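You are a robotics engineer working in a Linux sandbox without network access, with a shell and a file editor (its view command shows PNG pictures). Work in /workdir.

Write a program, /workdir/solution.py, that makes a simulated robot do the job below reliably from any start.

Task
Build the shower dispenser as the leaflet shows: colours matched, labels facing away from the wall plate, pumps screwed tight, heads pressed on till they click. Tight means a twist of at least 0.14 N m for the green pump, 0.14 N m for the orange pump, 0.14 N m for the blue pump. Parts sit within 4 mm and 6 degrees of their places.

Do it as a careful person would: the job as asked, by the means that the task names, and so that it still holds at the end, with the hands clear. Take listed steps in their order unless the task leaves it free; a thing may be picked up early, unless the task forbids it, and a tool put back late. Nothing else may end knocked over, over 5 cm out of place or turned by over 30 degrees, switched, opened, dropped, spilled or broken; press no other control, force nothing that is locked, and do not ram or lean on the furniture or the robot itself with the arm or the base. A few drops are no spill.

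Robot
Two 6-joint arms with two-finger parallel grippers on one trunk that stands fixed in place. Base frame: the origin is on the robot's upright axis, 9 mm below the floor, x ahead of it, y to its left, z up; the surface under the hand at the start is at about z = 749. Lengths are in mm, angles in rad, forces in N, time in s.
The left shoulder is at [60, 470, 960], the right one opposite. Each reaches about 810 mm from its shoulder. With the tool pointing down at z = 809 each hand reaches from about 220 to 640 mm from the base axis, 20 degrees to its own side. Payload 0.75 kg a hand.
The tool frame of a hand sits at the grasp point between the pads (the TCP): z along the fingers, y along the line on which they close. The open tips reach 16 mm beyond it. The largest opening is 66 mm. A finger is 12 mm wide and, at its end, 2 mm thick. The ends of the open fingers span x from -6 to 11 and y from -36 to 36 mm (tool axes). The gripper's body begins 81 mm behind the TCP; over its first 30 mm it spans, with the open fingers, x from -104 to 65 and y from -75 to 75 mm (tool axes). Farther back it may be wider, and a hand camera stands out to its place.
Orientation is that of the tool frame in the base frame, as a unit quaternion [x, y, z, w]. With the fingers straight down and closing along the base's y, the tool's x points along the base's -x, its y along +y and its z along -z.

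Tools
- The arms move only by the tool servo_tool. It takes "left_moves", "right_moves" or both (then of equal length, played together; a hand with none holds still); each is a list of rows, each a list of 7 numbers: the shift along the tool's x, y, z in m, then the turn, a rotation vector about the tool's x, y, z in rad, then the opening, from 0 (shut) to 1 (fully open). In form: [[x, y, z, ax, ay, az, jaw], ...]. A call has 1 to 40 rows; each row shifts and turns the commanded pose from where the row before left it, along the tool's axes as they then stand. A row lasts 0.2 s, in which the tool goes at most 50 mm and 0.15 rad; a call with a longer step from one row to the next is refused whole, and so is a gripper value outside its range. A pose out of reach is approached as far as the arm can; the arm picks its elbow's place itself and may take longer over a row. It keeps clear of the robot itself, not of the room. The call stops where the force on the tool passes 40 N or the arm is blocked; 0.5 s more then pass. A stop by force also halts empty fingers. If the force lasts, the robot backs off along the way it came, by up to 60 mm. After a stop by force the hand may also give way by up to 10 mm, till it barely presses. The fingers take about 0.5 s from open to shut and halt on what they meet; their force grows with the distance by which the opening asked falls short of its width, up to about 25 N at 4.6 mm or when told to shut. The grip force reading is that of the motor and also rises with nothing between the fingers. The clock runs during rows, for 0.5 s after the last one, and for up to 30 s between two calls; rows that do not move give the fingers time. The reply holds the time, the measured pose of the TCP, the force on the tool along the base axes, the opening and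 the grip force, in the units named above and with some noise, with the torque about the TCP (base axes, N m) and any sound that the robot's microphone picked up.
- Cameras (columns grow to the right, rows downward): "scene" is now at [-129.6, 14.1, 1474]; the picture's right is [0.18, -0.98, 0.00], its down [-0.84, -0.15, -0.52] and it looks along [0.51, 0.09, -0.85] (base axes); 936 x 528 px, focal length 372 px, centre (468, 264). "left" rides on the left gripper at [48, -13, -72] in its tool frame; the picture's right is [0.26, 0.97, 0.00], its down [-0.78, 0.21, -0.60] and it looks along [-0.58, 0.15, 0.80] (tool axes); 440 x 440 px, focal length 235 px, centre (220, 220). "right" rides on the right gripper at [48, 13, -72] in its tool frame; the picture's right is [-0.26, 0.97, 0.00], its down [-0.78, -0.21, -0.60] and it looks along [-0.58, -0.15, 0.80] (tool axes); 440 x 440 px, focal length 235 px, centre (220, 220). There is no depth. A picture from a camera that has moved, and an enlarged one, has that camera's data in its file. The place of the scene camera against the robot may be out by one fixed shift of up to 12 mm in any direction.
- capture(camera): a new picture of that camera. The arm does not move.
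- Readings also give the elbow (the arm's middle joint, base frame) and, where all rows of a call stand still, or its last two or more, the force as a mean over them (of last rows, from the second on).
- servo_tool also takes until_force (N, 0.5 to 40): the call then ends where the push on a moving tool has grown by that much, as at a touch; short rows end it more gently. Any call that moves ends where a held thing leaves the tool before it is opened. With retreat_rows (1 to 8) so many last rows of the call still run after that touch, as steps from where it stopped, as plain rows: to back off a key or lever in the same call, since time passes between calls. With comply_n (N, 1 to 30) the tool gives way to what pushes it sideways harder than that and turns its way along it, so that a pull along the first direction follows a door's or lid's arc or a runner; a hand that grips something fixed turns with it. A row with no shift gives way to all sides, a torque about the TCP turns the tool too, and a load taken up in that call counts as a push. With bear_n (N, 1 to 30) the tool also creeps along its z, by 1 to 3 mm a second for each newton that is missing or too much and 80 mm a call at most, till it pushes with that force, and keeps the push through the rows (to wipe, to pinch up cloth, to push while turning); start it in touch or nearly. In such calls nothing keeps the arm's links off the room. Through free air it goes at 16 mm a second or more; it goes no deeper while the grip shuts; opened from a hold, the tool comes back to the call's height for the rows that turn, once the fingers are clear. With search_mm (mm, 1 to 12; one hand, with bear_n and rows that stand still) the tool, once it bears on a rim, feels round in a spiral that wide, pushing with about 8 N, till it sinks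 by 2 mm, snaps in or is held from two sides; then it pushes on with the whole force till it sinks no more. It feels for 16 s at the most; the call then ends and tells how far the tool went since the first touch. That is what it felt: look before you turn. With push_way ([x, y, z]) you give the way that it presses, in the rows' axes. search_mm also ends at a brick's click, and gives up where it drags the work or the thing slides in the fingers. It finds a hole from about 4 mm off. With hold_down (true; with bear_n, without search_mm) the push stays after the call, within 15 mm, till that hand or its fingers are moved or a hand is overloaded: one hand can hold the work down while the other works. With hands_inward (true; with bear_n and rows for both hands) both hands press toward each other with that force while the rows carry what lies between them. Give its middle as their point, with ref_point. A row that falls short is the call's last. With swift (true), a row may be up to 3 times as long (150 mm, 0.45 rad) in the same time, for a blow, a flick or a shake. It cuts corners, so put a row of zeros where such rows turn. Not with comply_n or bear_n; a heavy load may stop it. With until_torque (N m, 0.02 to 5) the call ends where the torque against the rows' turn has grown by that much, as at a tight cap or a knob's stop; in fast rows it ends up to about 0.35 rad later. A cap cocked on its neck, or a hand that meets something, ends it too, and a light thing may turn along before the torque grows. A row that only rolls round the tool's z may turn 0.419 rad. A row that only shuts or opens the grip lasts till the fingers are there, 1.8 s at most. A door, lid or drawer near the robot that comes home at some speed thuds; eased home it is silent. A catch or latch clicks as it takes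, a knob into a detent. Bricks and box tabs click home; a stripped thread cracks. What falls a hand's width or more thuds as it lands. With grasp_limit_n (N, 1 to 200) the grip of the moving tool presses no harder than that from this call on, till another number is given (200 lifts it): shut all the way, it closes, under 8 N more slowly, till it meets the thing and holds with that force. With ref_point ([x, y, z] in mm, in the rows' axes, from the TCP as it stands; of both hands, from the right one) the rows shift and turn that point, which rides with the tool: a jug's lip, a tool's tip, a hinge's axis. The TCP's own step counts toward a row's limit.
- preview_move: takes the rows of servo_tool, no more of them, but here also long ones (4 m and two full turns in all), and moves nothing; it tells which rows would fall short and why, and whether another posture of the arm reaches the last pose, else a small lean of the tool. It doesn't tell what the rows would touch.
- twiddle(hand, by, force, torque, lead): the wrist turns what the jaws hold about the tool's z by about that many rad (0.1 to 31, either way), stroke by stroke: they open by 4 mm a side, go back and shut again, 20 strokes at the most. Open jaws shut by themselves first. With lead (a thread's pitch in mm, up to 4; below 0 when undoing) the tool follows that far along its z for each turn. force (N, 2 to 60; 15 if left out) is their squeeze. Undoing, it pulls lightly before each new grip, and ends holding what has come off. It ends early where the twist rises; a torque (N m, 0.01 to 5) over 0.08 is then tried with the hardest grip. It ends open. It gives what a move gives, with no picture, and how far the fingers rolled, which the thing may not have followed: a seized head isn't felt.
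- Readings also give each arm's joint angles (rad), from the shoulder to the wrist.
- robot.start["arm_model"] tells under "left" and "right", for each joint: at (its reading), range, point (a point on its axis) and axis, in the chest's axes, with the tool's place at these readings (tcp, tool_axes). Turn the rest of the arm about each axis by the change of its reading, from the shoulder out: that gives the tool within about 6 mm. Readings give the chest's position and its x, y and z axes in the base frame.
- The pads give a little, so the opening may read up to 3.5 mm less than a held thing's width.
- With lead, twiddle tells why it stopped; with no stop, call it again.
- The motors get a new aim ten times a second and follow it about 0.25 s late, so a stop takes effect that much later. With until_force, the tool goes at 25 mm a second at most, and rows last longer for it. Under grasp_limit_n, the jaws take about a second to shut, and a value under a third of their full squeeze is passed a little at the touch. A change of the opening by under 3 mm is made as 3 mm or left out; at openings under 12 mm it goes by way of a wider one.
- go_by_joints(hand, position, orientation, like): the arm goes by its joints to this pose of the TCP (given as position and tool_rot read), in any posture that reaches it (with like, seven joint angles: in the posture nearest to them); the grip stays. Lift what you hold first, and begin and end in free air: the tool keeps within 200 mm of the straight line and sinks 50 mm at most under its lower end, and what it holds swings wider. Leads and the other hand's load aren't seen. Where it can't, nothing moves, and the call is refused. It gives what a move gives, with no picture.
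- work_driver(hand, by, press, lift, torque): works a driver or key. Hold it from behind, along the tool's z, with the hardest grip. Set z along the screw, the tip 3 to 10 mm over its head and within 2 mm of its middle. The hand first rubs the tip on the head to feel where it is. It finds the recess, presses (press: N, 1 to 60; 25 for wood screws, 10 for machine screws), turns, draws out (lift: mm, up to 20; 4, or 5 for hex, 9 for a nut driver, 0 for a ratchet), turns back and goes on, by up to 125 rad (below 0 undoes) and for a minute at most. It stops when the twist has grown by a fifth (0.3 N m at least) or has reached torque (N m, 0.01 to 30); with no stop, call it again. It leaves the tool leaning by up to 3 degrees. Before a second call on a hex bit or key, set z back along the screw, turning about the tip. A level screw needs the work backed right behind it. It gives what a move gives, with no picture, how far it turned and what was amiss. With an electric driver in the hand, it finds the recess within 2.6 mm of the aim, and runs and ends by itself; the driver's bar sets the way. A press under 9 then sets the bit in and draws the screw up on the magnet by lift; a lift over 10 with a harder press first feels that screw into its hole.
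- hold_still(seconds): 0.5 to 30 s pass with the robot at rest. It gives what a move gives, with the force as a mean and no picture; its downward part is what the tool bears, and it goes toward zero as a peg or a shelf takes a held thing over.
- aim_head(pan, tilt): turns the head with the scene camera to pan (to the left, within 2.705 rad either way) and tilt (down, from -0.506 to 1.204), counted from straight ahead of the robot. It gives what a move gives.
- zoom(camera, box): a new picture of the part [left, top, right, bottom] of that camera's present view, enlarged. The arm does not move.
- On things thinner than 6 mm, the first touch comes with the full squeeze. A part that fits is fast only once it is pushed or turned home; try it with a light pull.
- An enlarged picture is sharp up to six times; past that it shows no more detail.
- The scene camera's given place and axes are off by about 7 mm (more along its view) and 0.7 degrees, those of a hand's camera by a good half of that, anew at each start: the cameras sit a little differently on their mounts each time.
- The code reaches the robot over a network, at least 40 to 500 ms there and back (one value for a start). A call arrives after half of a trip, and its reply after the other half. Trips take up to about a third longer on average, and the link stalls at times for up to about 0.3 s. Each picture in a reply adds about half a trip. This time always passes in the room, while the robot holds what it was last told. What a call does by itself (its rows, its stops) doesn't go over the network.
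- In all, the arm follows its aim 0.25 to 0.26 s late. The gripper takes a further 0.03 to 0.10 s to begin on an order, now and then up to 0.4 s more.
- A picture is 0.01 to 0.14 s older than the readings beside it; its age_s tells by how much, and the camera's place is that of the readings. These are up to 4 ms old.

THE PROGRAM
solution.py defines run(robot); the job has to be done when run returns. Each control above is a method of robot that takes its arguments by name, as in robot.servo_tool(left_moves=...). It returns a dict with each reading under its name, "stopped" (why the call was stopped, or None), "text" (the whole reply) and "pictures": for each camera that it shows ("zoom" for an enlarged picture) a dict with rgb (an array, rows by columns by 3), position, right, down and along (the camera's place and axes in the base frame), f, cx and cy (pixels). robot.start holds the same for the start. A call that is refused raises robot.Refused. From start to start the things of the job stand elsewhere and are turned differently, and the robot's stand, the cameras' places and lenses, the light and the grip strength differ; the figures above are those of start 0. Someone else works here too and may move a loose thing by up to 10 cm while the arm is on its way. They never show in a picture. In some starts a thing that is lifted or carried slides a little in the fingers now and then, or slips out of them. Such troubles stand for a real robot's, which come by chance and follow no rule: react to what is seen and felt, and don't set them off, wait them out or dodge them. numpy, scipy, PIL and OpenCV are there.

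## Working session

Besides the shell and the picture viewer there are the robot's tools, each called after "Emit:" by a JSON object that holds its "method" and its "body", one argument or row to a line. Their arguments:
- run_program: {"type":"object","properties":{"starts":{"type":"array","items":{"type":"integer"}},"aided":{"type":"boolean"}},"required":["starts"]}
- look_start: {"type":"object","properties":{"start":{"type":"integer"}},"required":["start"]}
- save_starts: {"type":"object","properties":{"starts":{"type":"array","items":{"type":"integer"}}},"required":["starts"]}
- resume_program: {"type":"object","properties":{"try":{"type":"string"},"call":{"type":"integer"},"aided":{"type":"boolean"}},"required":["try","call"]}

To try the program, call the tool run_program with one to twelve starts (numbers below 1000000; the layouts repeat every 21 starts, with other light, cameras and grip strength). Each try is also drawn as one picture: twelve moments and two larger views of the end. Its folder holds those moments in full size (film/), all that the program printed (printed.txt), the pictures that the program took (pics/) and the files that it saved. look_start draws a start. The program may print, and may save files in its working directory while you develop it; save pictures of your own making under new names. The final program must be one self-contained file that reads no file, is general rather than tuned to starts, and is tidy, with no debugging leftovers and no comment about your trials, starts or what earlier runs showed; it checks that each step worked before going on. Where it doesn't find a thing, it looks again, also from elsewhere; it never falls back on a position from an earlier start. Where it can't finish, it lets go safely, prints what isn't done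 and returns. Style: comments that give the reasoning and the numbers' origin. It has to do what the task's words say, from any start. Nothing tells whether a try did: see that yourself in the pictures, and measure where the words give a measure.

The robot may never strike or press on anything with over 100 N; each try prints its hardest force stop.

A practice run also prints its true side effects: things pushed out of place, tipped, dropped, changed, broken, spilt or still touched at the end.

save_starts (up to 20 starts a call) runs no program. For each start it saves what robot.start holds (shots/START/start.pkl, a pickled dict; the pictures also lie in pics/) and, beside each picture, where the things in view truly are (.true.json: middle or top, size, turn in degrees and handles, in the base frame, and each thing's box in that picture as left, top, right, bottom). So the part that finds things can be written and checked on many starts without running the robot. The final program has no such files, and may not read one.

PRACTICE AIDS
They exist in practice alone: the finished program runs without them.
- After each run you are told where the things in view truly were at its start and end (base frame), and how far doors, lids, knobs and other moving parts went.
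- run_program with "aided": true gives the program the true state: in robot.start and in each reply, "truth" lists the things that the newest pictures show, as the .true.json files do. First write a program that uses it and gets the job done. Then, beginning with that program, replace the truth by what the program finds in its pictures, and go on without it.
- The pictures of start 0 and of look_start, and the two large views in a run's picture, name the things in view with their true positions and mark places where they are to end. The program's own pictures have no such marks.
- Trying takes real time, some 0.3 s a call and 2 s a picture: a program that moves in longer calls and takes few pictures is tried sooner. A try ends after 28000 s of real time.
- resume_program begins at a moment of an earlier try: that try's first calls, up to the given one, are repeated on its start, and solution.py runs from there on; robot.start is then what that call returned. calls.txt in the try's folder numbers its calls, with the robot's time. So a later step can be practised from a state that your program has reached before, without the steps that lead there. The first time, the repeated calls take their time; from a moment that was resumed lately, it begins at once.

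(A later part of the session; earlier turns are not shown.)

```bash
cd /workdir && ls && wc -l src/*.py && cat src/00_head.py src/10_geometry.py src/20_shapes.py
```

```text
dev
layouts.py
pics
runs
shots
solution.py
src
start0
   16 src/00_head.py
   81 src/10_geometry.py
  232 src/20_shapes.py
  278 src/30_vision.py
   56 src/40_kinematics.py
  144 src/50_world.py
   55 src/55_parts.py
  267 src/60_sight.py
  139 src/65_arm.py
   77 src/70_room.py
  165 src/75_grasps.py
  218 src/80_handler.py
   78 src/90_job.py
 1806 total
"""Builds the shower dispenser in the leaflet's order: bottles, neck plate, collars, pumps, heads.

The parts are located by fitting the outlines of simple solid models to the pictures. One Kalman
filter holds the poses of all parts together with the errors of the arms and cameras, so every
picture also calibrates the robot. A regrasp planner picks the arm and the grasp for each part, and
every step is checked by sight before the next one begins.

Lengths are in mm, angles in rad, forces in N. A pose is a 4 x 4 matrix; a twist is a small change
of pose, as three shifts followed by a rotation vector.
"""
import itertools

import cv2
import numpy as np
from scipy.spatial.transform import Rotation


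# ---------------------------------------------------------------------------------------------
# Geometry
# ---------------------------------------------------------------------------------------------

def pose(rotation, position):
    T = np.eye(4)
    T[:3, :3], T[:3, 3] = rotation, position
    return T


def shift(x=0.0, y=0.0, z=0.0):
    return pose(np.eye(3), (x, y, z))


def turn(axis, angle):
    """The pose that turns about the x, y or z axis."""
    i, j = {"x": (1, 2), "y": (2, 0), "z": (0, 1)}[axis]
    T = np.eye(4)
    T[i, i] = T[j, j] = np.cos(angle)
    T[j, i] = np.sin(angle)
    T[i, j] = -T[j, i]
    return T


def inverse(T):
    return pose(T[:3, :3].T, -T[:3, :3].T @ T[:3, 3])


def carry(T, points):
    return np.asarray(points) @ T[:3, :3].T + T[:3, 3]


def unit(v):
    return v / np.maximum(np.linalg.norm(v, axis=-1, keepdims=True), 1e-12)


def from_twist(v):
    return pose(cv2.Rodrigues(np.array(v[3:], float))[0], v[:3])


def to_twist(T):
    return np.r_[T[:3, 3], Rotation.from_matrix(T[:3, :3]).as_rotvec()]


def adjoint(T):
    """The matrix that takes a twist in T's own frame to the frame in which T is given."""
    A = np.zeros((6, 6))
    A[:3, :3] = A[3:, 3:] = T[:3, :3]
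    A[:3, 3:] = np.cross(T[:3, 3], T[:3, :3].T).T
    return A


def upright_axes(T):
    """The matrix that takes a twist along the outer frame's axes, about T's origin, into T's frame."""
    return adjoint(pose(T[:3, :3].T, (0, 0, 0)))


def spread(T, sigma):
    """Covariance, in T's frame, of independent errors along and about the outer frame's axes."""
    A = upright_axes(T) * sigma
    return A @ A.T


def heading(T):
    """The turn about z that comes nearest to T's rotation."""
    return np.arctan2(T[1, 0] - T[0, 1], T[0, 0] + T[1, 1])


def lean(T):
    """Angle between T's z axis and the outer one."""
    return np.arccos(np.clip(T[2, 2], -1, 1))


def full_circle(count):
    return np.arange(count) * 2 * np.pi / count


def grid(*axes):
    return np.stack(np.meshgrid(*axes, indexing="ij"), -1).reshape(-1, len(axes))


# ---------------------------------------------------------------------------------------------
# Solid models. All sizes were measured by fitting these models to close-up pictures.
# ---------------------------------------------------------------------------------------------

# Upright metal faces mirror the table and look unlike level ones, so they count as a material.
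TABLE, GREEN, ORANGE, BLUE, WHITE, METAL, METAL_SIDE, BLACK = range(8)
COLOURS = {GREEN: "green", ORANGE: "orange", BLUE: "blue"}
STATION = {GREEN: -75.0, ORANGE: 0.0, BLUE: 75.0}  # x of each pocket, as the bracket's tags show
POCKET_Y = -1.55
FLOOR, RIM, LIP = 4.0, 32.1, 34.3                  # heights in the bracket; the lip flares out from the rim
SHOULDER, MOUTH = 115.0, 145.0                     # heights on a bottle
PLATE_UNDERSIDE, PLATE_TOP = 12.0, 16.0
COLLAR_TOP = 8.8
TUBE_END, CAP_TOP, NUT_TOP, STEM_TOP = -112.0, 19.3, 30.0, 39.0  # from the lower rim of a pump's cap
HEAD_TOP = 18.2
FULL_OPENING = 66.0
TIP_REACH, TIP_SIDE = 16.0, 2.5                    # the middle of the fingertips, along the tool's z and x
FAR = 1e5

# A box is cut by three pairs of planes, and its rounded edges by six slanted pairs more.
SLABS = unit(np.array([[1, 0, 0], [0, 1, 0], [0, 0, 1], [1, 1, 0], [1, -1, 0],
                       [1, 0, 1], [1, 0, -1], [0, 1, 1], [0, 1, -1]], float))


class Shape:
    """Boxes and upright drums, with sample points on the lines that can show as edges.

    A sample is a point, a tangent and a radius. With a radius it stands for the outline of a
    rounded surface, which lies that far beside the point, square to the line of sight.
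    """

    def __init__(self, spacing):
        self.spacing, self.solids, self.samples, self.slabs = spacing, [], [], SLABS[:3]

    def _add_samples(self, points, tangents, radius):
        for side in (radius, -radius) if radius else (0,):
            self.samples.append(np.c_[points, tangents, np.full(len(points), side)])

    def line(self, a, b, radius=0):
        a, b = np.array(a, float), np.array(b, float)
        count = int(np.linalg.norm(b - a) / self.spacing + 0.437)
        points = a + (np.arange(count)[:, None] + 0.5) / max(count, 1) * (b - a)
        self._add_samples(points, np.tile(unit(b - a), (count, 1)), radius)

    def rectangle(self, x0, y0, x1, y1, z):
        corners = [(x0, y0, z), (x1, y0, z), (x1, y1, z), (x0, y1, z)]
        for k in range(4):
            self.line(corners[k - 1], corners[k])

    def circle(self, x, z, size, radius=0):
        a = full_circle(max(12, int(2 * np.pi * size / min(self.spacing, 3.5))))
        self._add_samples(np.c_[x + size * np.cos(a), size * np.sin(a), z + 0 * a],
                          np.c_[-np.sin(a), np.cos(a), 0 * a], radius)

    def box(self, low, high, material, rounding=0, hole=(0, 0), edges=True):
        """A box; hole is the x and the radius of an upright hole through it."""
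        middle = (np.array(low) + high) / 2
        half = high - middle - rounding
        reach = abs(SLABS) @ half + rounding
        if rounding:
            self.slabs = SLABS
        else:
            reach[3:] += 1
        self.solids.append((SLABS @ middle - reach, SLABS @ middle + reach, FAR, *hole, material))
        if edges:
            for k, u, v in itertools.product(range(3), (-1, 1), (-1, 1)):
                self.line(middle + half * np.roll([-1, u, v], k), middle + half * np.roll([1, u, v], k), rounding)
        if hole[1]:
            self.circle(hole[0], high[2], hole[1])

    def drum(self, size, z0, z1, material, bore=0, rounding=0, rims=(True, True)):
        """A cylinder about the z axis; rims tells whether its lower and upper edge are sharp."""
        high = np.r_[size + 0.1, size + 0.1, z1, [FAR] * 6]
        low = np.r_[-high[:2], z0, -high[3:]]
        self.solids.append((low, high, size, 0, bore, material))
        self.line((0, 0, z0 + rounding), (0, 0, z1 - rounding), size)
        for z, inward in itertools.compress(((z0, 1), (z1, -1)), rims):
            self.circle(0, z + inward * rounding, size - rounding, rounding)
            if bore:
                self.circle(0, z, bore)

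    def finish(self):
        low, high, self.size, self.hole_x, self.hole_size, self.material = map(np.array, zip(*self.solids))
        self.low, self.high = low[:, :len(self.slabs)], high[:, :len(self.slabs)]
        samples = np.vstack(self.samples)
        self.points, self.tangents, self.radii = samples[:, :3], samples[:, 3:6], samples[:, 6]
        self.corners = grid(*zip(low[:, :3].min(0), high[:, :3].max(0)))
        self.middle = self.corners.mean(0)
        self.reach = np.linalg.norm(self.corners[0] - self.middle)
        cloud = np.vstack([self._skin(*solid) for solid in zip(low[:, :3], high[:, :3], self.size)])
        self.skin = cloud[np.unique(np.round(cloud / 3), axis=0, return_index=True)[1]]
        return self

    @staticmethod
    def _skin(low, high, size):
        """Points at most 16 mm apart on one solid, for testing a carried part against obstacles."""
        axes = [np.linspace(a, b, int((b - a) / 16) + 2) for a, b in zip(low, high)]
        if size < FAR:
            a, z = grid(full_circle(8), axes[2]).T
            return np.c_[size * np.cos(a), size * np.sin(a), z]
        points = grid(*axes)
        return points[((points == low) | (points == high)).any(1)]

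    def cast(self, origin, rays):
        """Distance, material and face number of what each ray meets first (distance FAR: nothing)."""
        slope = (rays @ self.slabs.T).T[:, None, :]
        slope = 1 / np.where(abs(slope) < 1e-9, 1e-9, slope)
        a = (self.low - self.slabs @ origin).T[:, :, None] * slope
        b = (self.high - self.slabs @ origin).T[:, :, None] * slope
        near = np.minimum(a, b)
        face, enter, leave = near.argmax(0), near.max(0), np.maximum(a, b).min(0)
        flat = rays[:, 0] ** 2 + rays[:, 1] ** 2 + 1e-12

        def through_cylinder(x, size):
            half = (origin[0] - x)[:, None] * rays[:, 0] + origin[1] * rays[:, 1]
            root = half ** 2 - flat * ((origin[0] - x) ** 2 + origin[1] ** 2 - size ** 2)[:, None]
            root = np.sign(root) * np.sqrt(abs(root))
            return (-half - root) / flat, (-half + root) / flat

        if self.size.min() < FAR:
            first, last = through_cylinder(0 * self.size, self.size)
            face[first > enter] = len(SLABS)
            enter, leave = np.maximum(enter, first), np.minimum(leave, last)
        if self.hole_size.any():
            first, last = through_cylinder(self.hole_x, self.hole_size)
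            in_hole = (first < enter) & (enter < last)
            face[in_hole] = len(SLABS) + 1
            enter = np.where(in_hole, last, enter)
        enter[(enter >= leave) | (enter < 0)] = FAR
        solid, ray = enter.argmin(0), np.arange(len(rays))
        material, face = self.material[solid], face[solid, ray]
        return enter[solid, ray], np.where((material == METAL) & (face != 2), METAL_SIDE, material), face

    def distance(self, points):
        """Distance of each point from the shape, below zero inside; holes count as filled."""
        out = np.maximum(self.low[:, None, :3] - points, points - self.high[:, None, :3])
        drums = self.size < FAR
        out[drums, :, 0] = np.hypot(points[:, 0], points[:, 1]) - self.size[drums, None]
        out[drums, :, 1] = -FAR
        return (np.linalg.norm(np.maximum(out, 0), axis=2) + np.minimum(out.max(2), 0)).min(0)


def bracket_shape():
    """The wall plate is on the +y side, so labels and spouts face -y in every part's own frame."""
    s = Shape(6)
    s.box((-118, -32, 0), (118, 28.7, FLOOR), METAL, edges=False)
    s.box((-118, 28.7, 0), (118, 32, 70), METAL, edges=False)
    s.line((-118, -32, FLOOR), (118, -32, FLOOR))
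    s.rectangle(-118, 28.7, 118, 32, 70)
    for x in (-118, 118):
        s.line((x, -32, FLOOR), (x, 28.7, FLOOR))
        s.line((x, 28.7, FLOOR), (x, 28.7, 70))
    for colour, x in STATION.items():
        for half_x, half_y, wall, z0, z1 in ((30.7, 27.5, 0.5, RIM, LIP), (30.05, 27.25, 2.9, FLOOR, RIM)):
            x0, x1, y0, y1 = x - half_x, x + half_x, POCKET_Y - half_y, POCKET_Y + half_y
            for a, b in (((x0, y0), (x1, y0 + wall)), ((x0, y1 - wall), (x1, y1)),
                         ((x0, y0), (x0 + wall, y1)), ((x1 - wall, y0), (x1, y1))):
                s.box((*a, z0), (*b, z1), METAL, edges=False)
            inset = wall if z1 == RIM else 0
            s.rectangle(x0 + inset, y0 + inset, x1 - inset, y1 - inset, z1)
        s.box((x - 20, y0 - 0.1, 10.5), (x + 20, y0, 22), colour)
    return s.finish()


def bottle_shape(colour):
    s = Shape(5)
    s.box((-26, -23, 0), (26, 23, SHOULDER), colour, rounding=4)
    s.drum(12, SHOULDER, MOUTH, colour, bore=8.1, rims=(False, True))
    s.box((-22.2, -23.1, 39), (22.2, -23, 106), WHITE)
    return s.finish()


def plate_shape():
    s = Shape(6)
    for (x0, x1), x in zip(((-108, -37), (-37, 37), (37, 108)), STATION.values()):
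        s.box((x0, -27, PLATE_UNDERSIDE), (x1, 27, PLATE_TOP), METAL, hole=(x, 13.45), edges=False)
    for y in (-27, 24.5):
        s.box((-108, y, 0), (108, y + 2.5, PLATE_UNDERSIDE), METAL, edges=False)
    s.rectangle(-108, -27, 108, 27, PLATE_TOP)
    return s.finish()


def collar_shape(colour):
    s = Shape(3)
    s.drum(19, 0, COLLAR_TOP, colour, bore=12.6)
    return s.finish()


def pump_shape(colour):
    s = Shape(3)
    s.drum(17.2, 0, CAP_TOP, colour, rounding=1)
    s.drum(7, CAP_TOP, NUT_TOP, WHITE)
    s.drum(3.95, NUT_TOP, STEM_TOP, WHITE, rounding=0.7, rims=(False, True))
    s.drum(6.85, -18, 0, WHITE, rims=(False, False))
    s.drum(2.2, TUBE_END, -31, WHITE, rounding=1, rims=(False, False))
    return s.finish()


def head_shape(colour):
    s = Shape(2.5)
    s.drum(10.9, 0, HEAD_TOP, colour, rounding=1.5)
    s.box((-3.9, -33.9, 11.8), (3.9, -9, 17.7), colour, rounding=1.5)
    return s.finish()


def rack_shape():
    s = Shape(7)
    for (x0, x1), x in zip(((-90, -30), (-30, 30), (30, 90)), (-60, 0, 60)):
        s.box((x0, -23, 121), (x1, 23, 127), WHITE, hole=(x, 8.7), edges=False)
    for x, foot in ((-90, -112), (84, 90)):
        s.box((x, -23, 0), (x + 6, 23, 121), WHITE, edges=False)
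        s.box((foot, -12, 0), (foot + 22, 12, 6), WHITE, edges=False)
    s.rectangle(-90, -23, 90, 23, 127)
    return s.finish()


def block_shape(low, high, material):
    s = Shape(12)
    s.box(low, high, material)
    return s.finish()


def hand_balls(opening):
    """Balls (x, y, z, radius in the tool's frame) that cover the hand, with a margin that grows from the tips."""
    balls = [(x, y, -103, 31) for x in (-12, 12) for y in (-54, -18, 18, 54)]
    balls += [(54, -14, -80, 21), (54, 14, -80, 21), (-80, 0, -120, 39), (0, 0, -150, 40), (0, 0, -195, 42)]
    # A finger is a wedge, 12 x 2 at its tip and 62 x 24 at 64 mm behind it.
    for back, across, side in itertools.product((1, 5, 10, 16, 23, 31, 40, 51, 64), np.linspace(-1, 1, 4), (-1, 1)):
        radius = 0.85 + 0.2 * back
        balls.append((TIP_SIDE + across * (5 + 0.25 * back), side * (opening / 2 + radius), TIP_REACH - back, radius))
    return np.array(balls, float)
```

```bash
cd /workdir && cat src/30_vision.py src/40_kinematics.py src/50_world.py
```

```text
# ---------------------------------------------------------------------------------------------
# Fitting a shape to a picture. Poses here are in the camera's frame: x right, y down, z along.
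# ---------------------------------------------------------------------------------------------

BRIGHT, GREY = 0, 4  # picture signals besides the three colours, which keep their own numbers
# How much bluer than the beige table each colourless material looks (log of blue over yellow).
# Shadows and glints hardly change this, which makes it the best sign of metal and white parts.
GREYNESS = np.array([0, 0, 0, 0, 0.07, 0.14, 0.03, 0])
EDGE_SLOPE = np.array([0.04, 0.035, 0.05, 0.05, 0.009])  # change per pixel that counts as half an edge
DICE = np.random.default_rng(0)


def meets_balls(rays, balls):
    along = np.maximum(rays @ balls[:, :3].T, 0)
    return ((balls[:, :3] ** 2).sum(1) - along ** 2 < balls[:, 3] ** 2).any(-1)


class Picture:
    """A picture in units of the table's colour, which takes out exposure and colour cast.

    fingers are balls, in the camera's frame, round what shows of the hand that carries the camera.
    """

    def __init__(self, balanced, focal, centre, fingers=None):
        self.focal, self.centre = focal, np.array(centre) - 0.5
        trace("raw", self, balanced, focal, centre, fingers)
        self.size = np.array(balanced.shape[1::-1])
        r, g, b = cv2.split(cv2.GaussianBlur(balanced, (0, 0), 0.8) + np.float32(0.04))
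        level = (r + g + b) / 3
        grey = np.clip(cv2.GaussianBlur(np.log(2 * b / (r + g)), (0, 0), 0.6), -0.1, 0.3)
        # Each colour's signal is about zero on that plastic, lit or shaded, and lower on everything else.
        self.signals = [np.log(level), 0.66 * g - (r + b) / 2, 0.42 * r - (g + b) / 2, 0.48 * b - (r + g) / 2, grey]
        self.label = np.full(level.shape, TABLE, np.uint8)
        self.label[grey > 0.04] = WHITE
        self.label[grey > 0.10] = METAL
        robot = (level < 0.33) | (grey > 0.05) if fingers is None else self._cover(fingers)
        self.label[robot & (level < 0.58)] = BLACK
        self.label[(g > 1.15 * r + 0.03) & (g > 1.04 * b + 0.01)] = GREEN
        self.label[(r > 1.2 * g + 0.04) & (g > 1.05 * b)] = ORANGE
        self.label[(b > 1.45 * r + 0.05) & (b > 1.2 * g + 0.02)] = BLUE
        self._responses = {}

    def _cover(self, balls):
        coarse = self.size // 4
        met = meets_balls(self.rays(grid(np.arange(coarse[1]), np.arange(coarse[0]))[:, ::-1] * 4 + 1.5), balls)
        return cv2.resize(met.reshape(coarse[::-1]).astype(np.uint8), self.size.tolist()) > 0

    def pixels(self, points):
        return points[..., :2] / np.maximum(points[..., 2:], 1) * self.focal + self.centre

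    def rays(self, pixels):
        return unit(np.c_[(pixels - self.centre) / self.focal, np.ones(len(pixels))])

    def label_at(self, pixels):
        """What each pixel shows; beyond the picture's rim it counts as hidden, like the robot's black."""
        whole = np.rint(pixels).astype(int)
        inside = np.clip(whole, 0, self.size - 1)
        return np.where((whole == inside).all(-1), self.label[inside[..., 1], inside[..., 0]], BLACK)

    def response(self, signal, octant):
        """How clearly (0 to 255) a signal steps up in one of eight directions, at every pixel."""
        if signal not in self._responses:
            gx, gy = (cv2.Sobel(self.signals[signal], cv2.CV_32F, k, 1 - k, scale=1 / 8) for k in (1, 0))
            scale = 255 / (gx * gx + gy * gy + np.float32(EDGE_SLOPE[signal] ** 2))
            near = np.ones((5, 5), np.uint8)
            if signal in COLOURS:
                own = (self.label == signal).astype(np.uint8)
                scale *= cv2.morphologyEx(own, cv2.MORPH_GRADIENT, near)
            else:
                scale *= cv2.erode((self.label != BLACK).astype(np.uint8), near)
            along = [gx * float(np.cos(a)) + gy * float(np.sin(a)) for a in full_circle(8)]
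            self._responses[signal] = [
                (np.maximum(along[k] ** 2 - along[k - 2] ** 2 / 2, 0) * scale
                 * ((along[k] > 0) | (signal == BRIGHT))).astype(np.uint8) for k in range(8)]
        return self._responses[signal][octant]


def cast_scene(items, rays):
    """Distance, material, face and item number that each ray meets among (shape, pose) items."""
    depth = np.full(len(rays), FAR)
    material, face, owner = np.full(len(rays), TABLE), np.full(len(rays), -1), np.full(len(rays), -1)
    for number, (shape, T) in enumerate(items):
        middle = carry(T, shape.middle)
        near = np.flatnonzero(middle @ middle - (rays @ middle) ** 2 < shape.reach ** 2)
        if len(near):
            d, m, f = shape.cast(inverse(T)[:3, 3], rays[near] @ T[:3, :3])
            first = d < depth[near]
            hit = near[first]
            depth[hit], material[hit], face[hit], owner[hit] = d[first], m[first], f[first], number
    return depth, material, face, owner


class Outline:
    """The edge samples of a shape that should show, with the step in the picture that each expects."""

    def __init__(self, picture, shape, T, others=()):
        self.picture = picture
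        points, tangents = carry(T, shape.points), shape.tangents @ T[:3, :3].T
        graze = np.clip(1 - (shape.radii / np.linalg.norm(points, axis=1)) ** 2, 0.01, 1)[:, None]
        points = points * graze + unit(np.cross(tangents, points)) * shape.radii[:, None] * np.sqrt(graze)
        pixels = picture.pixels(points)
        framed = (points[:, 2] > 20) & ((pixels > 3) & (pixels < picture.size - 4)).all(1)
        points, radii = points[framed], shape.radii[framed]
        normals = unit(np.cross(tangents[framed], points))

        # Rays to a sample and just to either side of it tell whether it is in view and parts two surfaces.
        # Two more, farther aside, tell whether the colours there are wide enough to be made out.
        pixel = points[:, 2:] / picture.focal
        gap = np.maximum(0.6, 0.8 * pixel)
        rays = unit(np.vstack([points + aside * normals for aside in (-gap, gap, 0, -2.6 * pixel, 2.6 * pixel)]))
        depth, material, face, owner = (a.reshape(5, -1) for a in cast_scene([(shape, T), *others], rays))
        colours = np.where(material <= BLUE, material, TABLE)
        slack = 6 * gap[:, 0] + abs(radii) / 2
        in_front, own = depth < np.linalg.norm(points, axis=1) - slack, owner[:2] == 0
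        in_view = own.any(0) & ~in_front[2] & (own | ~in_front[:2]).all(0) & (material != BLACK).all(0)
        in_view &= (colours[:2] == colours[3:]).all(0) | (pixel[:, 0] < 0.25)
        fold = (abs(depth[0] - depth[1]) > slack) | (owner[0] != owner[1]) | ((face[0] != face[1]) & (radii == 0))
        # The folds of sheet metal lie too close together to be told apart at less than a pixel a mm.
        keep = in_view & ((material[0] != material[1]) | (fold & ((material[0] <= WHITE) | (gap[:, 0] < 0.8))))

        points, material, own = points[keep], material[:2, keep], own[:, keep]
        self.pixels, self.normals = picture.pixels(points), unit(normals[keep, :2])
        self.scale = picture.focal / points[:, 2]  # pixels per mm
        self.outward, self.colours = 1.0 * own[0] - own[1], colours[:2, keep]
        a, b = material
        cases = [(a == b) | (material >= METAL).all(0), self.colours[1] > 0, self.colours[0] > 0]
        self.signal = np.select(cases, [BRIGHT, b, a], GREY)
        self.sign = np.select(cases, [1, 1, -1], np.sign(GREYNESS[b] - GREYNESS[a]))
        self.trust = np.select([cases[0], (material == METAL_SIDE).any(0), self.signal == GREY], [0.3, 0.4, 0.7], 1)
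        # How far each sample moves in the picture (u and v) with a twist of the shape.
        rows = np.concatenate([np.tile(np.eye(2), (len(points), 1, 1)), -(points[:, :2] / points[:, 2:])[..., None]], 2)
        rows = rows @ T[:3, :3] * self.scale[:, None, None]
        self.motion = np.concatenate([rows, np.cross(carry(inverse(T), points)[:, None], rows)], 2)

    def __len__(self):
        return len(self.pixels)

    def steps(self, reach):
        """Offsets along each sample's normal at which a fitting step lies, and how well it fits (0 to 1)."""
        offsets = np.arange(-reach - 3, reach + 4)
        line = self.pixels[:, None] + offsets[:, None] * self.normals[:, None]
        profile = np.zeros(line.shape[:2])
        for signal, aside in itertools.product(np.unique(self.signal), (-1.5, 0, 1.5)):
            own = self.signal == signal
            at = (line[own] + aside * (self.normals[own, None, ::-1] * (1, -1))).astype(np.float32)
            profile[own] += cv2.remap(self.picture.signals[signal], at, None, cv2.INTER_LINEAR) / 3
        slope = (profile[:, 3:-1] - profile[:, 1:-3]) / 2 * self.sign[:, None]
        slope = np.where((self.signal == BRIGHT)[:, None], abs(slope), slope)
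        before, here, after = slope[:, :-2], slope[:, 1:-1], slope[:, 2:]
        peak = (here >= before) & (here > after) & (here > 0)
        fine = np.where(peak, (after - before) / (2 * np.maximum(2 * here - before - after, 1e-9)), 0)
        label = self.picture.label_at(line)
        label = np.where((label == WHITE) | (label == METAL), TABLE, label)
        sides = (label[:, :-6] == self.colours[0][:, None]) & (label[:, 6:] == self.colours[1][:, None])
        # A step in colour is the smaller the deeper the shade.
        shade = np.exp(self.picture.signals[BRIGHT][tuple(self.pixels.astype(int).T[::-1])])
        half = EDGE_SLOPE[self.signal] * np.where(np.isin(self.signal, list(COLOURS)), np.clip(shade, 0.3, 1), 1)
        return offsets[3:-3] + fine, peak * sides * here ** 2 / (here ** 2 + half[:, None] ** 2)

    def uncovered(self):
        """Which samples have no black of the robot beside them."""
        beside = self.pixels + np.array([-3, 3])[:, None, None] * self.normals
        return (self.picture.label_at(beside) != BLACK).all(0)


class EdgeField:
    """Edge responses in a window of a picture, widened by a tolerance, for scoring many guesses at once."""

    def __init__(self, picture, low, high, tolerance):
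        self.picture, self.tolerance, self.maps = picture, max(1, int(round(tolerance))), {}
        self.low = np.clip(low, 0, picture.size - 3).astype(int)
        self.high = np.clip(high, self.low + 3, picture.size).astype(int)

    def _map(self, signal, octant):
        if (signal, octant) not in self.maps:
            window = self.picture.response(signal, octant)[self.low[1]:self.high[1], self.low[0]:self.high[0]]
            width = 2 * self.tolerance + 1
            wide = cv2.blur(cv2.dilate(window, np.ones((width, width), np.uint8)), (width, width))
            self.maps[signal, octant] = np.pad(wide, 1)
        return self.maps[signal, octant]

    def score(self, outline, displacements):
        """Summed response for each guess; displacements is guesses x (samples or 1) x 2, in pixels."""
        way = outline.normals * outline.sign[:, None]
        keys = outline.signal * 8 + np.rint(np.arctan2(way[:, 1], way[:, 0]) * 4 / np.pi).astype(int) % 8
        at = np.clip((displacements + (outline.pixels - self.low + 1.5)).astype(np.int32), 0, self.high - self.low + 1)
        total = np.zeros(len(at))
        for key in np.unique(keys):
            own = keys == key
            total += self._map(*divmod(key, 8))[at[:, own, 1], at[:, own, 0]] @ outline.trust[own]
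        return total / 255


class Fit:
    """The pose near a guess, within its covariance, at which a shape's outline meets the picture's edges.

    quality (0 to 1) is the share of the outline that was met, less any wrong colour inside it, and
    seen is the length of outline that could be judged. info and pull are the evidence in information
    form, for the twist from the guess.
    """

    def __init__(self, picture, shape, guess, covariance, others):
        self.picture, self.shape, self.guess, self.others = picture, shape, guess, others
        self.covariance = covariance + np.diag([1e-3] * 3 + [1e-7] * 3)
        self.twist, self.quality, self.seen = np.zeros(6), 0.0, 0.0
        if self._search() and self._refine():
            self.quality *= self._colour_agreement() ** 2

    @property
    def pose(self):
        return self.guess @ from_twist(self.twist)

    @property
    def surprise(self):
        """The squared distance from the guess, in standard deviations."""
        return self.twist @ np.linalg.solve(self.covariance, self.twist)

    def _outline(self):
        outline = Outline(self.picture, self.shape, self.pose, self.others)
        return outline if len(outline) >= 10 else None

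    def _search(self):
        """Draws guesses from an ever narrower cloud until the edges are within a pixel or two."""
        root, inverse_covariance = np.linalg.cholesky(self.covariance) * 1.3, np.linalg.inv(self.covariance)
        while outline := self._outline():
            blur = np.sqrt(((outline.motion @ root) ** 2).sum(2).mean())
            if blur < max(1.5, 0.4 * outline.scale.mean()):
                return True
            changes = np.vstack([np.zeros(6), DICE.normal(size=(700, 6)) @ root.T])
            field = EdgeField(self.picture, outline.pixels.min(0) - 4 * blur, outline.pixels.max(0) + 4 * blur,
                              min(0.35 * blur, 5 * outline.scale.mean()))
            score = field.score(outline, np.tensordot(changes, outline.motion, (1, 2))) / outline.trust.sum()
            twists = self.twist + changes
            self.twist = twists[np.argmax(score - 0.002 * (twists @ inverse_covariance * twists).sum(1))]
            root = root * 0.45
        return False

    def _refine(self):
        """Least squares on the nearest fitting steps, with a narrowing tolerance against false ones."""
        prior = np.linalg.inv(self.covariance)
        for widths in ((5, 4, 3), (2.5, 2, 1.5), (1.3, 1.2, 1.2)):
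            outline = self._outline()
            if not outline:
                return False
            noise = np.hypot(0.45, 0.15 * outline.scale)  # half a pixel, and the models' own 0.15 mm
            offsets, strength = outline.steps(int(2 * widths[0] * noise.mean()) + 1)
            rows = (outline.normals[..., None] * outline.motion).sum(1) / noise[:, None]
            offsets, change = offsets / noise[:, None], np.zeros(6)
            swell = outline.outward[:, None] * (np.isin(outline.signal, list(COLOURS))[:, None] == (True, False))
            for width in widths:
                match = strength * np.exp(-((offsets - (rows @ change)[:, None]) / width) ** 2 / 2)
                target = (match * offsets).sum(1) / (match.sum(1) + 1e-9)
                weight = outline.trust * match.sum(1) / (match.sum(1) + 0.1)
                # Neighbouring samples err together, so a whole outline counts as 25 measurements at most. Blur
                # may swell or shrink its coloured and its grey stretches by half the noise, whatever the pose.
                share = weight / (1 + weight.sum() / 25)
                weighted, swelling = rows.T * share, swell.T * share
                weighted -= weighted @ swell @ np.linalg.solve(swelling @ swell + 4 * np.eye(2), swelling)
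                self.info = weighted @ rows
                self.pull = weighted @ target + self.info @ self.twist
                change = np.linalg.solve(self.info + prior, self.pull) - self.twist
            self.twist = self.twist + change
        judged = outline.uncovered() | (weight > 0.5 * outline.trust)
        self.seen = outline.trust[judged].sum() * min(self.shape.spacing, 4)
        self.quality = weight[judged].sum() / (outline.trust[judged].sum() + 1)
        return True

    def _colour_agreement(self):
        """Share of the shape's area that shows the colour it should; this tells which way a label faces."""
        corners = np.clip(self.picture.pixels(carry(self.pose, self.shape.corners)), 0, self.picture.size - 1)
        pixels = grid(*np.linspace(corners.min(0), corners.max(0), 28).T)
        _, material, _, owner = cast_scene([(self.shape, self.pose), *self.others], self.picture.rays(pixels))
        label = self.picture.label_at(pixels + grid((-1, 1), (-1, 1))[:, None])
        judged = (owner == 0) & (label != BLACK).all(0) & (material != METAL_SIDE)
        agree = np.where(material <= BLUE, label == material, ~np.isin(label, list(COLOURS))).any(0)
        return (agree[judged].sum() + 2) / (judged.sum() + 3)


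# ---------------------------------------------------------------------------------------------
# Arm kinematics. Link lengths and joint ranges are those of robot.start["arm_model"], whose third
# joint is a dummy; the six others are waist, shoulder, elbow, forearm roll, wrist pitch and roll.
# ---------------------------------------------------------------------------------------------

UPPER_ARM, UPPER_ARM_KINK, FOREARM, HAND = 305.85, 0.19596, 300.0, 199.8
# The ranges keep a margin, and keep the elbow and the wrist bent, away from their singular postures.
JOINT_LOW = np.array([-1.3, -1.1, 0.42, -2.8, 0.25, -2.92])
JOINT_HIGH = np.array([1.6, 1.17, 2.9, 2.8, 2.12, 2.92])


def chain(side, q):
    """Points and axes of the six joints, and the tool's pose, by the nominal model (side: right 1, left -1)."""
    waist = shift(60, -470 * side, 960) @ turn("z", side * q[0])
    elbow = waist @ turn("y", q[1] + UPPER_ARM_KINK) @ shift(z=UPPER_ARM) @ turn("y", q[2] - UPPER_ARM_KINK)
    wrist = elbow @ shift(z=FOREARM) @ turn("z", side * q[3])
    tool = wrist @ turn("y", q[4]) @ turn("z", side * q[5]) @ shift(z=HAND)
    points = np.array([T[:3, 3] for T in (waist, waist, elbow, wrist, wrist, wrist)])
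    axes = np.array([side * waist[:3, 2], waist[:3, 1], waist[:3, 1],
                     side * wrist[:3, 2], wrist[:3, 1], side * tool[:3, 2]])
    return points, axes, tool


def joints_for(side, tools):
    """Joint angles for tool poses (one or an array) by the nominal model; out of reach, the elbow is straight."""
    wrist = tools[..., :3, 3] - HAND * tools[..., :3, 2] - (60, -470 * side, 960)
    span = np.linalg.norm(wrist, axis=-1)
    waist = np.arctan2(wrist[..., 1], wrist[..., 0])
    lift = np.arccos(np.clip((UPPER_ARM ** 2 + span ** 2 - FOREARM ** 2) / (2 * UPPER_ARM * span), -1, 1))
    bend = np.arccos(np.clip((span ** 2 - UPPER_ARM ** 2 - FOREARM ** 2) / (2 * UPPER_ARM * FOREARM), -1, 1))
    shoulder = np.arccos(wrist[..., 2] / span) - lift
    cw, sw, cp, sp = (f(a)[..., None] for a in (waist, shoulder + bend) for f in (np.cos, np.sin))
    outward = cw * tools[..., 0, :3] + sw * tools[..., 1, :3]
    x = cp * outward - sp * tools[..., 2, :3]
    y = cw * tools[..., 1, :3] - sw * tools[..., 0, :3]
    z = sp * outward + cp * tools[..., 2, :3]
    return np.stack([side * waist, shoulder - UPPER_ARM_KINK, bend + UPPER_ARM_KINK,
                     side * np.arctan2(y[..., 2], x[..., 2]), np.arccos(np.clip(z[..., 2], -1, 1)),
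                     side * np.arctan2(z[..., 1], -z[..., 0])], -1)


def within_range(q):
    return ((q > JOINT_LOW) & (q < JOINT_HIGH)).all(-1)


def weight_torques(side, q):
    """Torque (N m) of the arm's own weight on each joint, taking 0.8 kg for each of its three links."""
    points, axes, tool = chain(side, q)
    middles = ((points[1] + points[2]) / 2, (points[2] + points[3]) / 2, carry(tool, (-10, 0, -110)))
    torques = np.zeros(6)
    for middle, joints in zip(middles, (2, 3, 6)):
        arm = (middle - points) / 1000
        torques[:joints] += 7.8 * (arm[:, 0] * axes[:, 1] - arm[:, 1] * axes[:, 0])[:joints]
    return torques


# ---------------------------------------------------------------------------------------------
# The map: one Kalman filter over the parts' poses and the errors of arms and cameras.
# Its frame is the base frame, levelled with the table.
# ---------------------------------------------------------------------------------------------

FREE = 1e3  # a standard deviation that leaves a direction open


class Filter:
    """Holds the joint covariance; each node keeps its own mean and owns a slice of the state."""

    SIZE = 162  # two arms of 24 numbers, and 6 each for three cameras, the table and 15 things

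    def __init__(self):
        self.nodes, self.used, self.covariance = [], 0, np.zeros((self.SIZE, self.SIZE))

    def add(self, node, sigma):
        node.slot = slice(self.used, self.used + len(sigma))
        node.rows = np.eye(self.SIZE)[node.slot]
        self.covariance[node.slot, node.slot] = np.diag(np.square(sigma))
        self.used += len(sigma)
        self.nodes.append(node)

    def doubt(self, rows):
        return rows @ self.covariance @ rows.T

    def update(self, rows, info, pull):
        """Takes in evidence, in information form, on the six quantities rows @ state."""
        gain = self.covariance @ rows.T @ np.linalg.inv(np.eye(6) + info @ self.doubt(rows))
        self.covariance -= gain @ info @ rows @ self.covariance
        self.covariance = (self.covariance + self.covariance.T) / 2
        for node in self.nodes:
            node.nudge(gain[node.slot] @ pull)

    def redefine(self, slot, rows):
        """From now on the state's slot stands for rows @ state."""
        change = np.eye(self.SIZE)
        change[slot] = rows
        self.covariance = change @ self.covariance @ change.T

    def loosen(self, parts, frame, sigma):
        """The parts may have moved as one body, by sigma along and about this frame's axes."""
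        rows = sum(part.rows.T @ part.stirred(frame, sigma) for part in parts)
        self.covariance += rows @ rows.T

    def hand_over(self, node, holder):
        """From now on the node rides with this holder, or, with none, stays where it is."""
        T, rows = relative(node, holder) if holder else node.locate()
        self.redefine(node.slot, rows)
        node.local, node.holder = T, holder

    def pin(self, node, reference, wanted, sigma):
        """The node is at this pose in the reference's frame, within sigma along and about that frame's axes."""
        T, rows = relative(node, reference)
        axes = upright_axes(T) / sigma
        self.update(rows, axes @ axes.T, axes @ axes.T @ to_twist(inverse(T) @ wanted))


def relative(node, reference):
    """Pose of a node in another's frame, and the rows that give its error twist from the state."""
    (T, rows), (base, base_rows) = node.locate(), reference.locate()
    T = inverse(base) @ T
    return T, rows - adjoint(inverse(T)) @ base_rows


class Body:
    """A node with a pose of its own, in the map or in the hand that holds it."""

    def __init__(self, kalman, local, sigma):
        self.local, self.holder = local, None
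        kalman.add(self, sigma)

    def nudge(self, twist):
        self.local = self.local @ from_twist(twist)

    def locate(self):
        if self.holder is None:
            return self.local, self.rows
        T, rows = self.holder.locate()
        return T @ self.local, self.rows + adjoint(inverse(self.local)) @ rows

    @property
    def pose(self):
        return self.locate()[0]


class ArmModel:
    """Where an arm's tool truly is, given the joint angles that are read.

    The errors are an offset and a give under load for each joint, and a twist of the whole arm. Against
    measured poses these leave about 0.4 mm and 0.1 degrees; that rest, the play, is drawn anew as the arm moves.
    """

    OFFSET, GIVE, BASE, PLAY = (slice(k, k + 6) for k in range(0, 24, 6))
    PLAY_SIGMA = np.array([0.4] * 3 + [0.002] * 3)

    def __init__(self, kalman, side, q):
        self.kalman, self.side, self.q, self.errors = kalman, side, q, np.zeros(24)
        self.shoulder = shift(60, -470 * side, 960)
        self._located = None
        kalman.add(self, np.r_[0.015, 0.02, 0.02, 0.03, 0.03, 0.04, 0, 0.002, 0.004, 0.012, 0.012, 0,
                               [7] * 3, [0.004] * 3, self.PLAY_SIGMA])

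    def nudge(self, change):
        self.errors, self._located = self.errors + change, None

    def _base(self):
        return self.shoulder @ from_twist(self.errors[self.BASE]) @ inverse(self.shoulder)

    def _bend(self, q):
        return self.errors[self.OFFSET] + self.errors[self.GIVE] * weight_torques(self.side, q)

    def true_chain(self, q):
        """True joint points and tool pose at the read angles q."""
        points, _, tool = chain(self.side, q + self._bend(q))
        return carry(self._base(), points), self._base() @ tool @ from_twist(self.errors[self.PLAY])

    def locate(self):
        if self._located is None:
            points, axes, tool = chain(self.side, self.q + self._bend(self.q))
            screws = adjoint(inverse(tool)) @ np.c_[np.cross(points, axes), axes].T
            rows = np.c_[screws, screws * weight_torques(self.side, self.q),
                         adjoint(inverse(tool) @ self.shoulder), np.eye(6)]
            self._located = self.true_chain(self.q)[1], rows @ self.rows
        return self._located

    @property
    def pose(self):
        return self.locate()[0]

    def solve(self, tools):
        """The angles to be read with the tool truly at these poses; for an array, the give is taken as it is now."""
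        q = joints_for(self.side, inverse(self._base()) @ tools @ inverse(from_twist(self.errors[self.PLAY])))
        return q - self._bend(q - self._bend(q) if q.ndim == 1 else self.q)

    def moved_to(self, q):
        kept = np.exp(-np.linalg.norm(q - self.q) / 0.5 - 0.03)
        slot = slice(self.slot.stop - 6, self.slot.stop)
        self.kalman.redefine(slot, kept * self.rows[self.PLAY])
        self.kalman.covariance[slot, slot] += np.diag(self.PLAY_SIGMA ** 2) * (1 - kept ** 2)
        self.errors[self.PLAY] *= kept
        self.q, self._located = q, None
```

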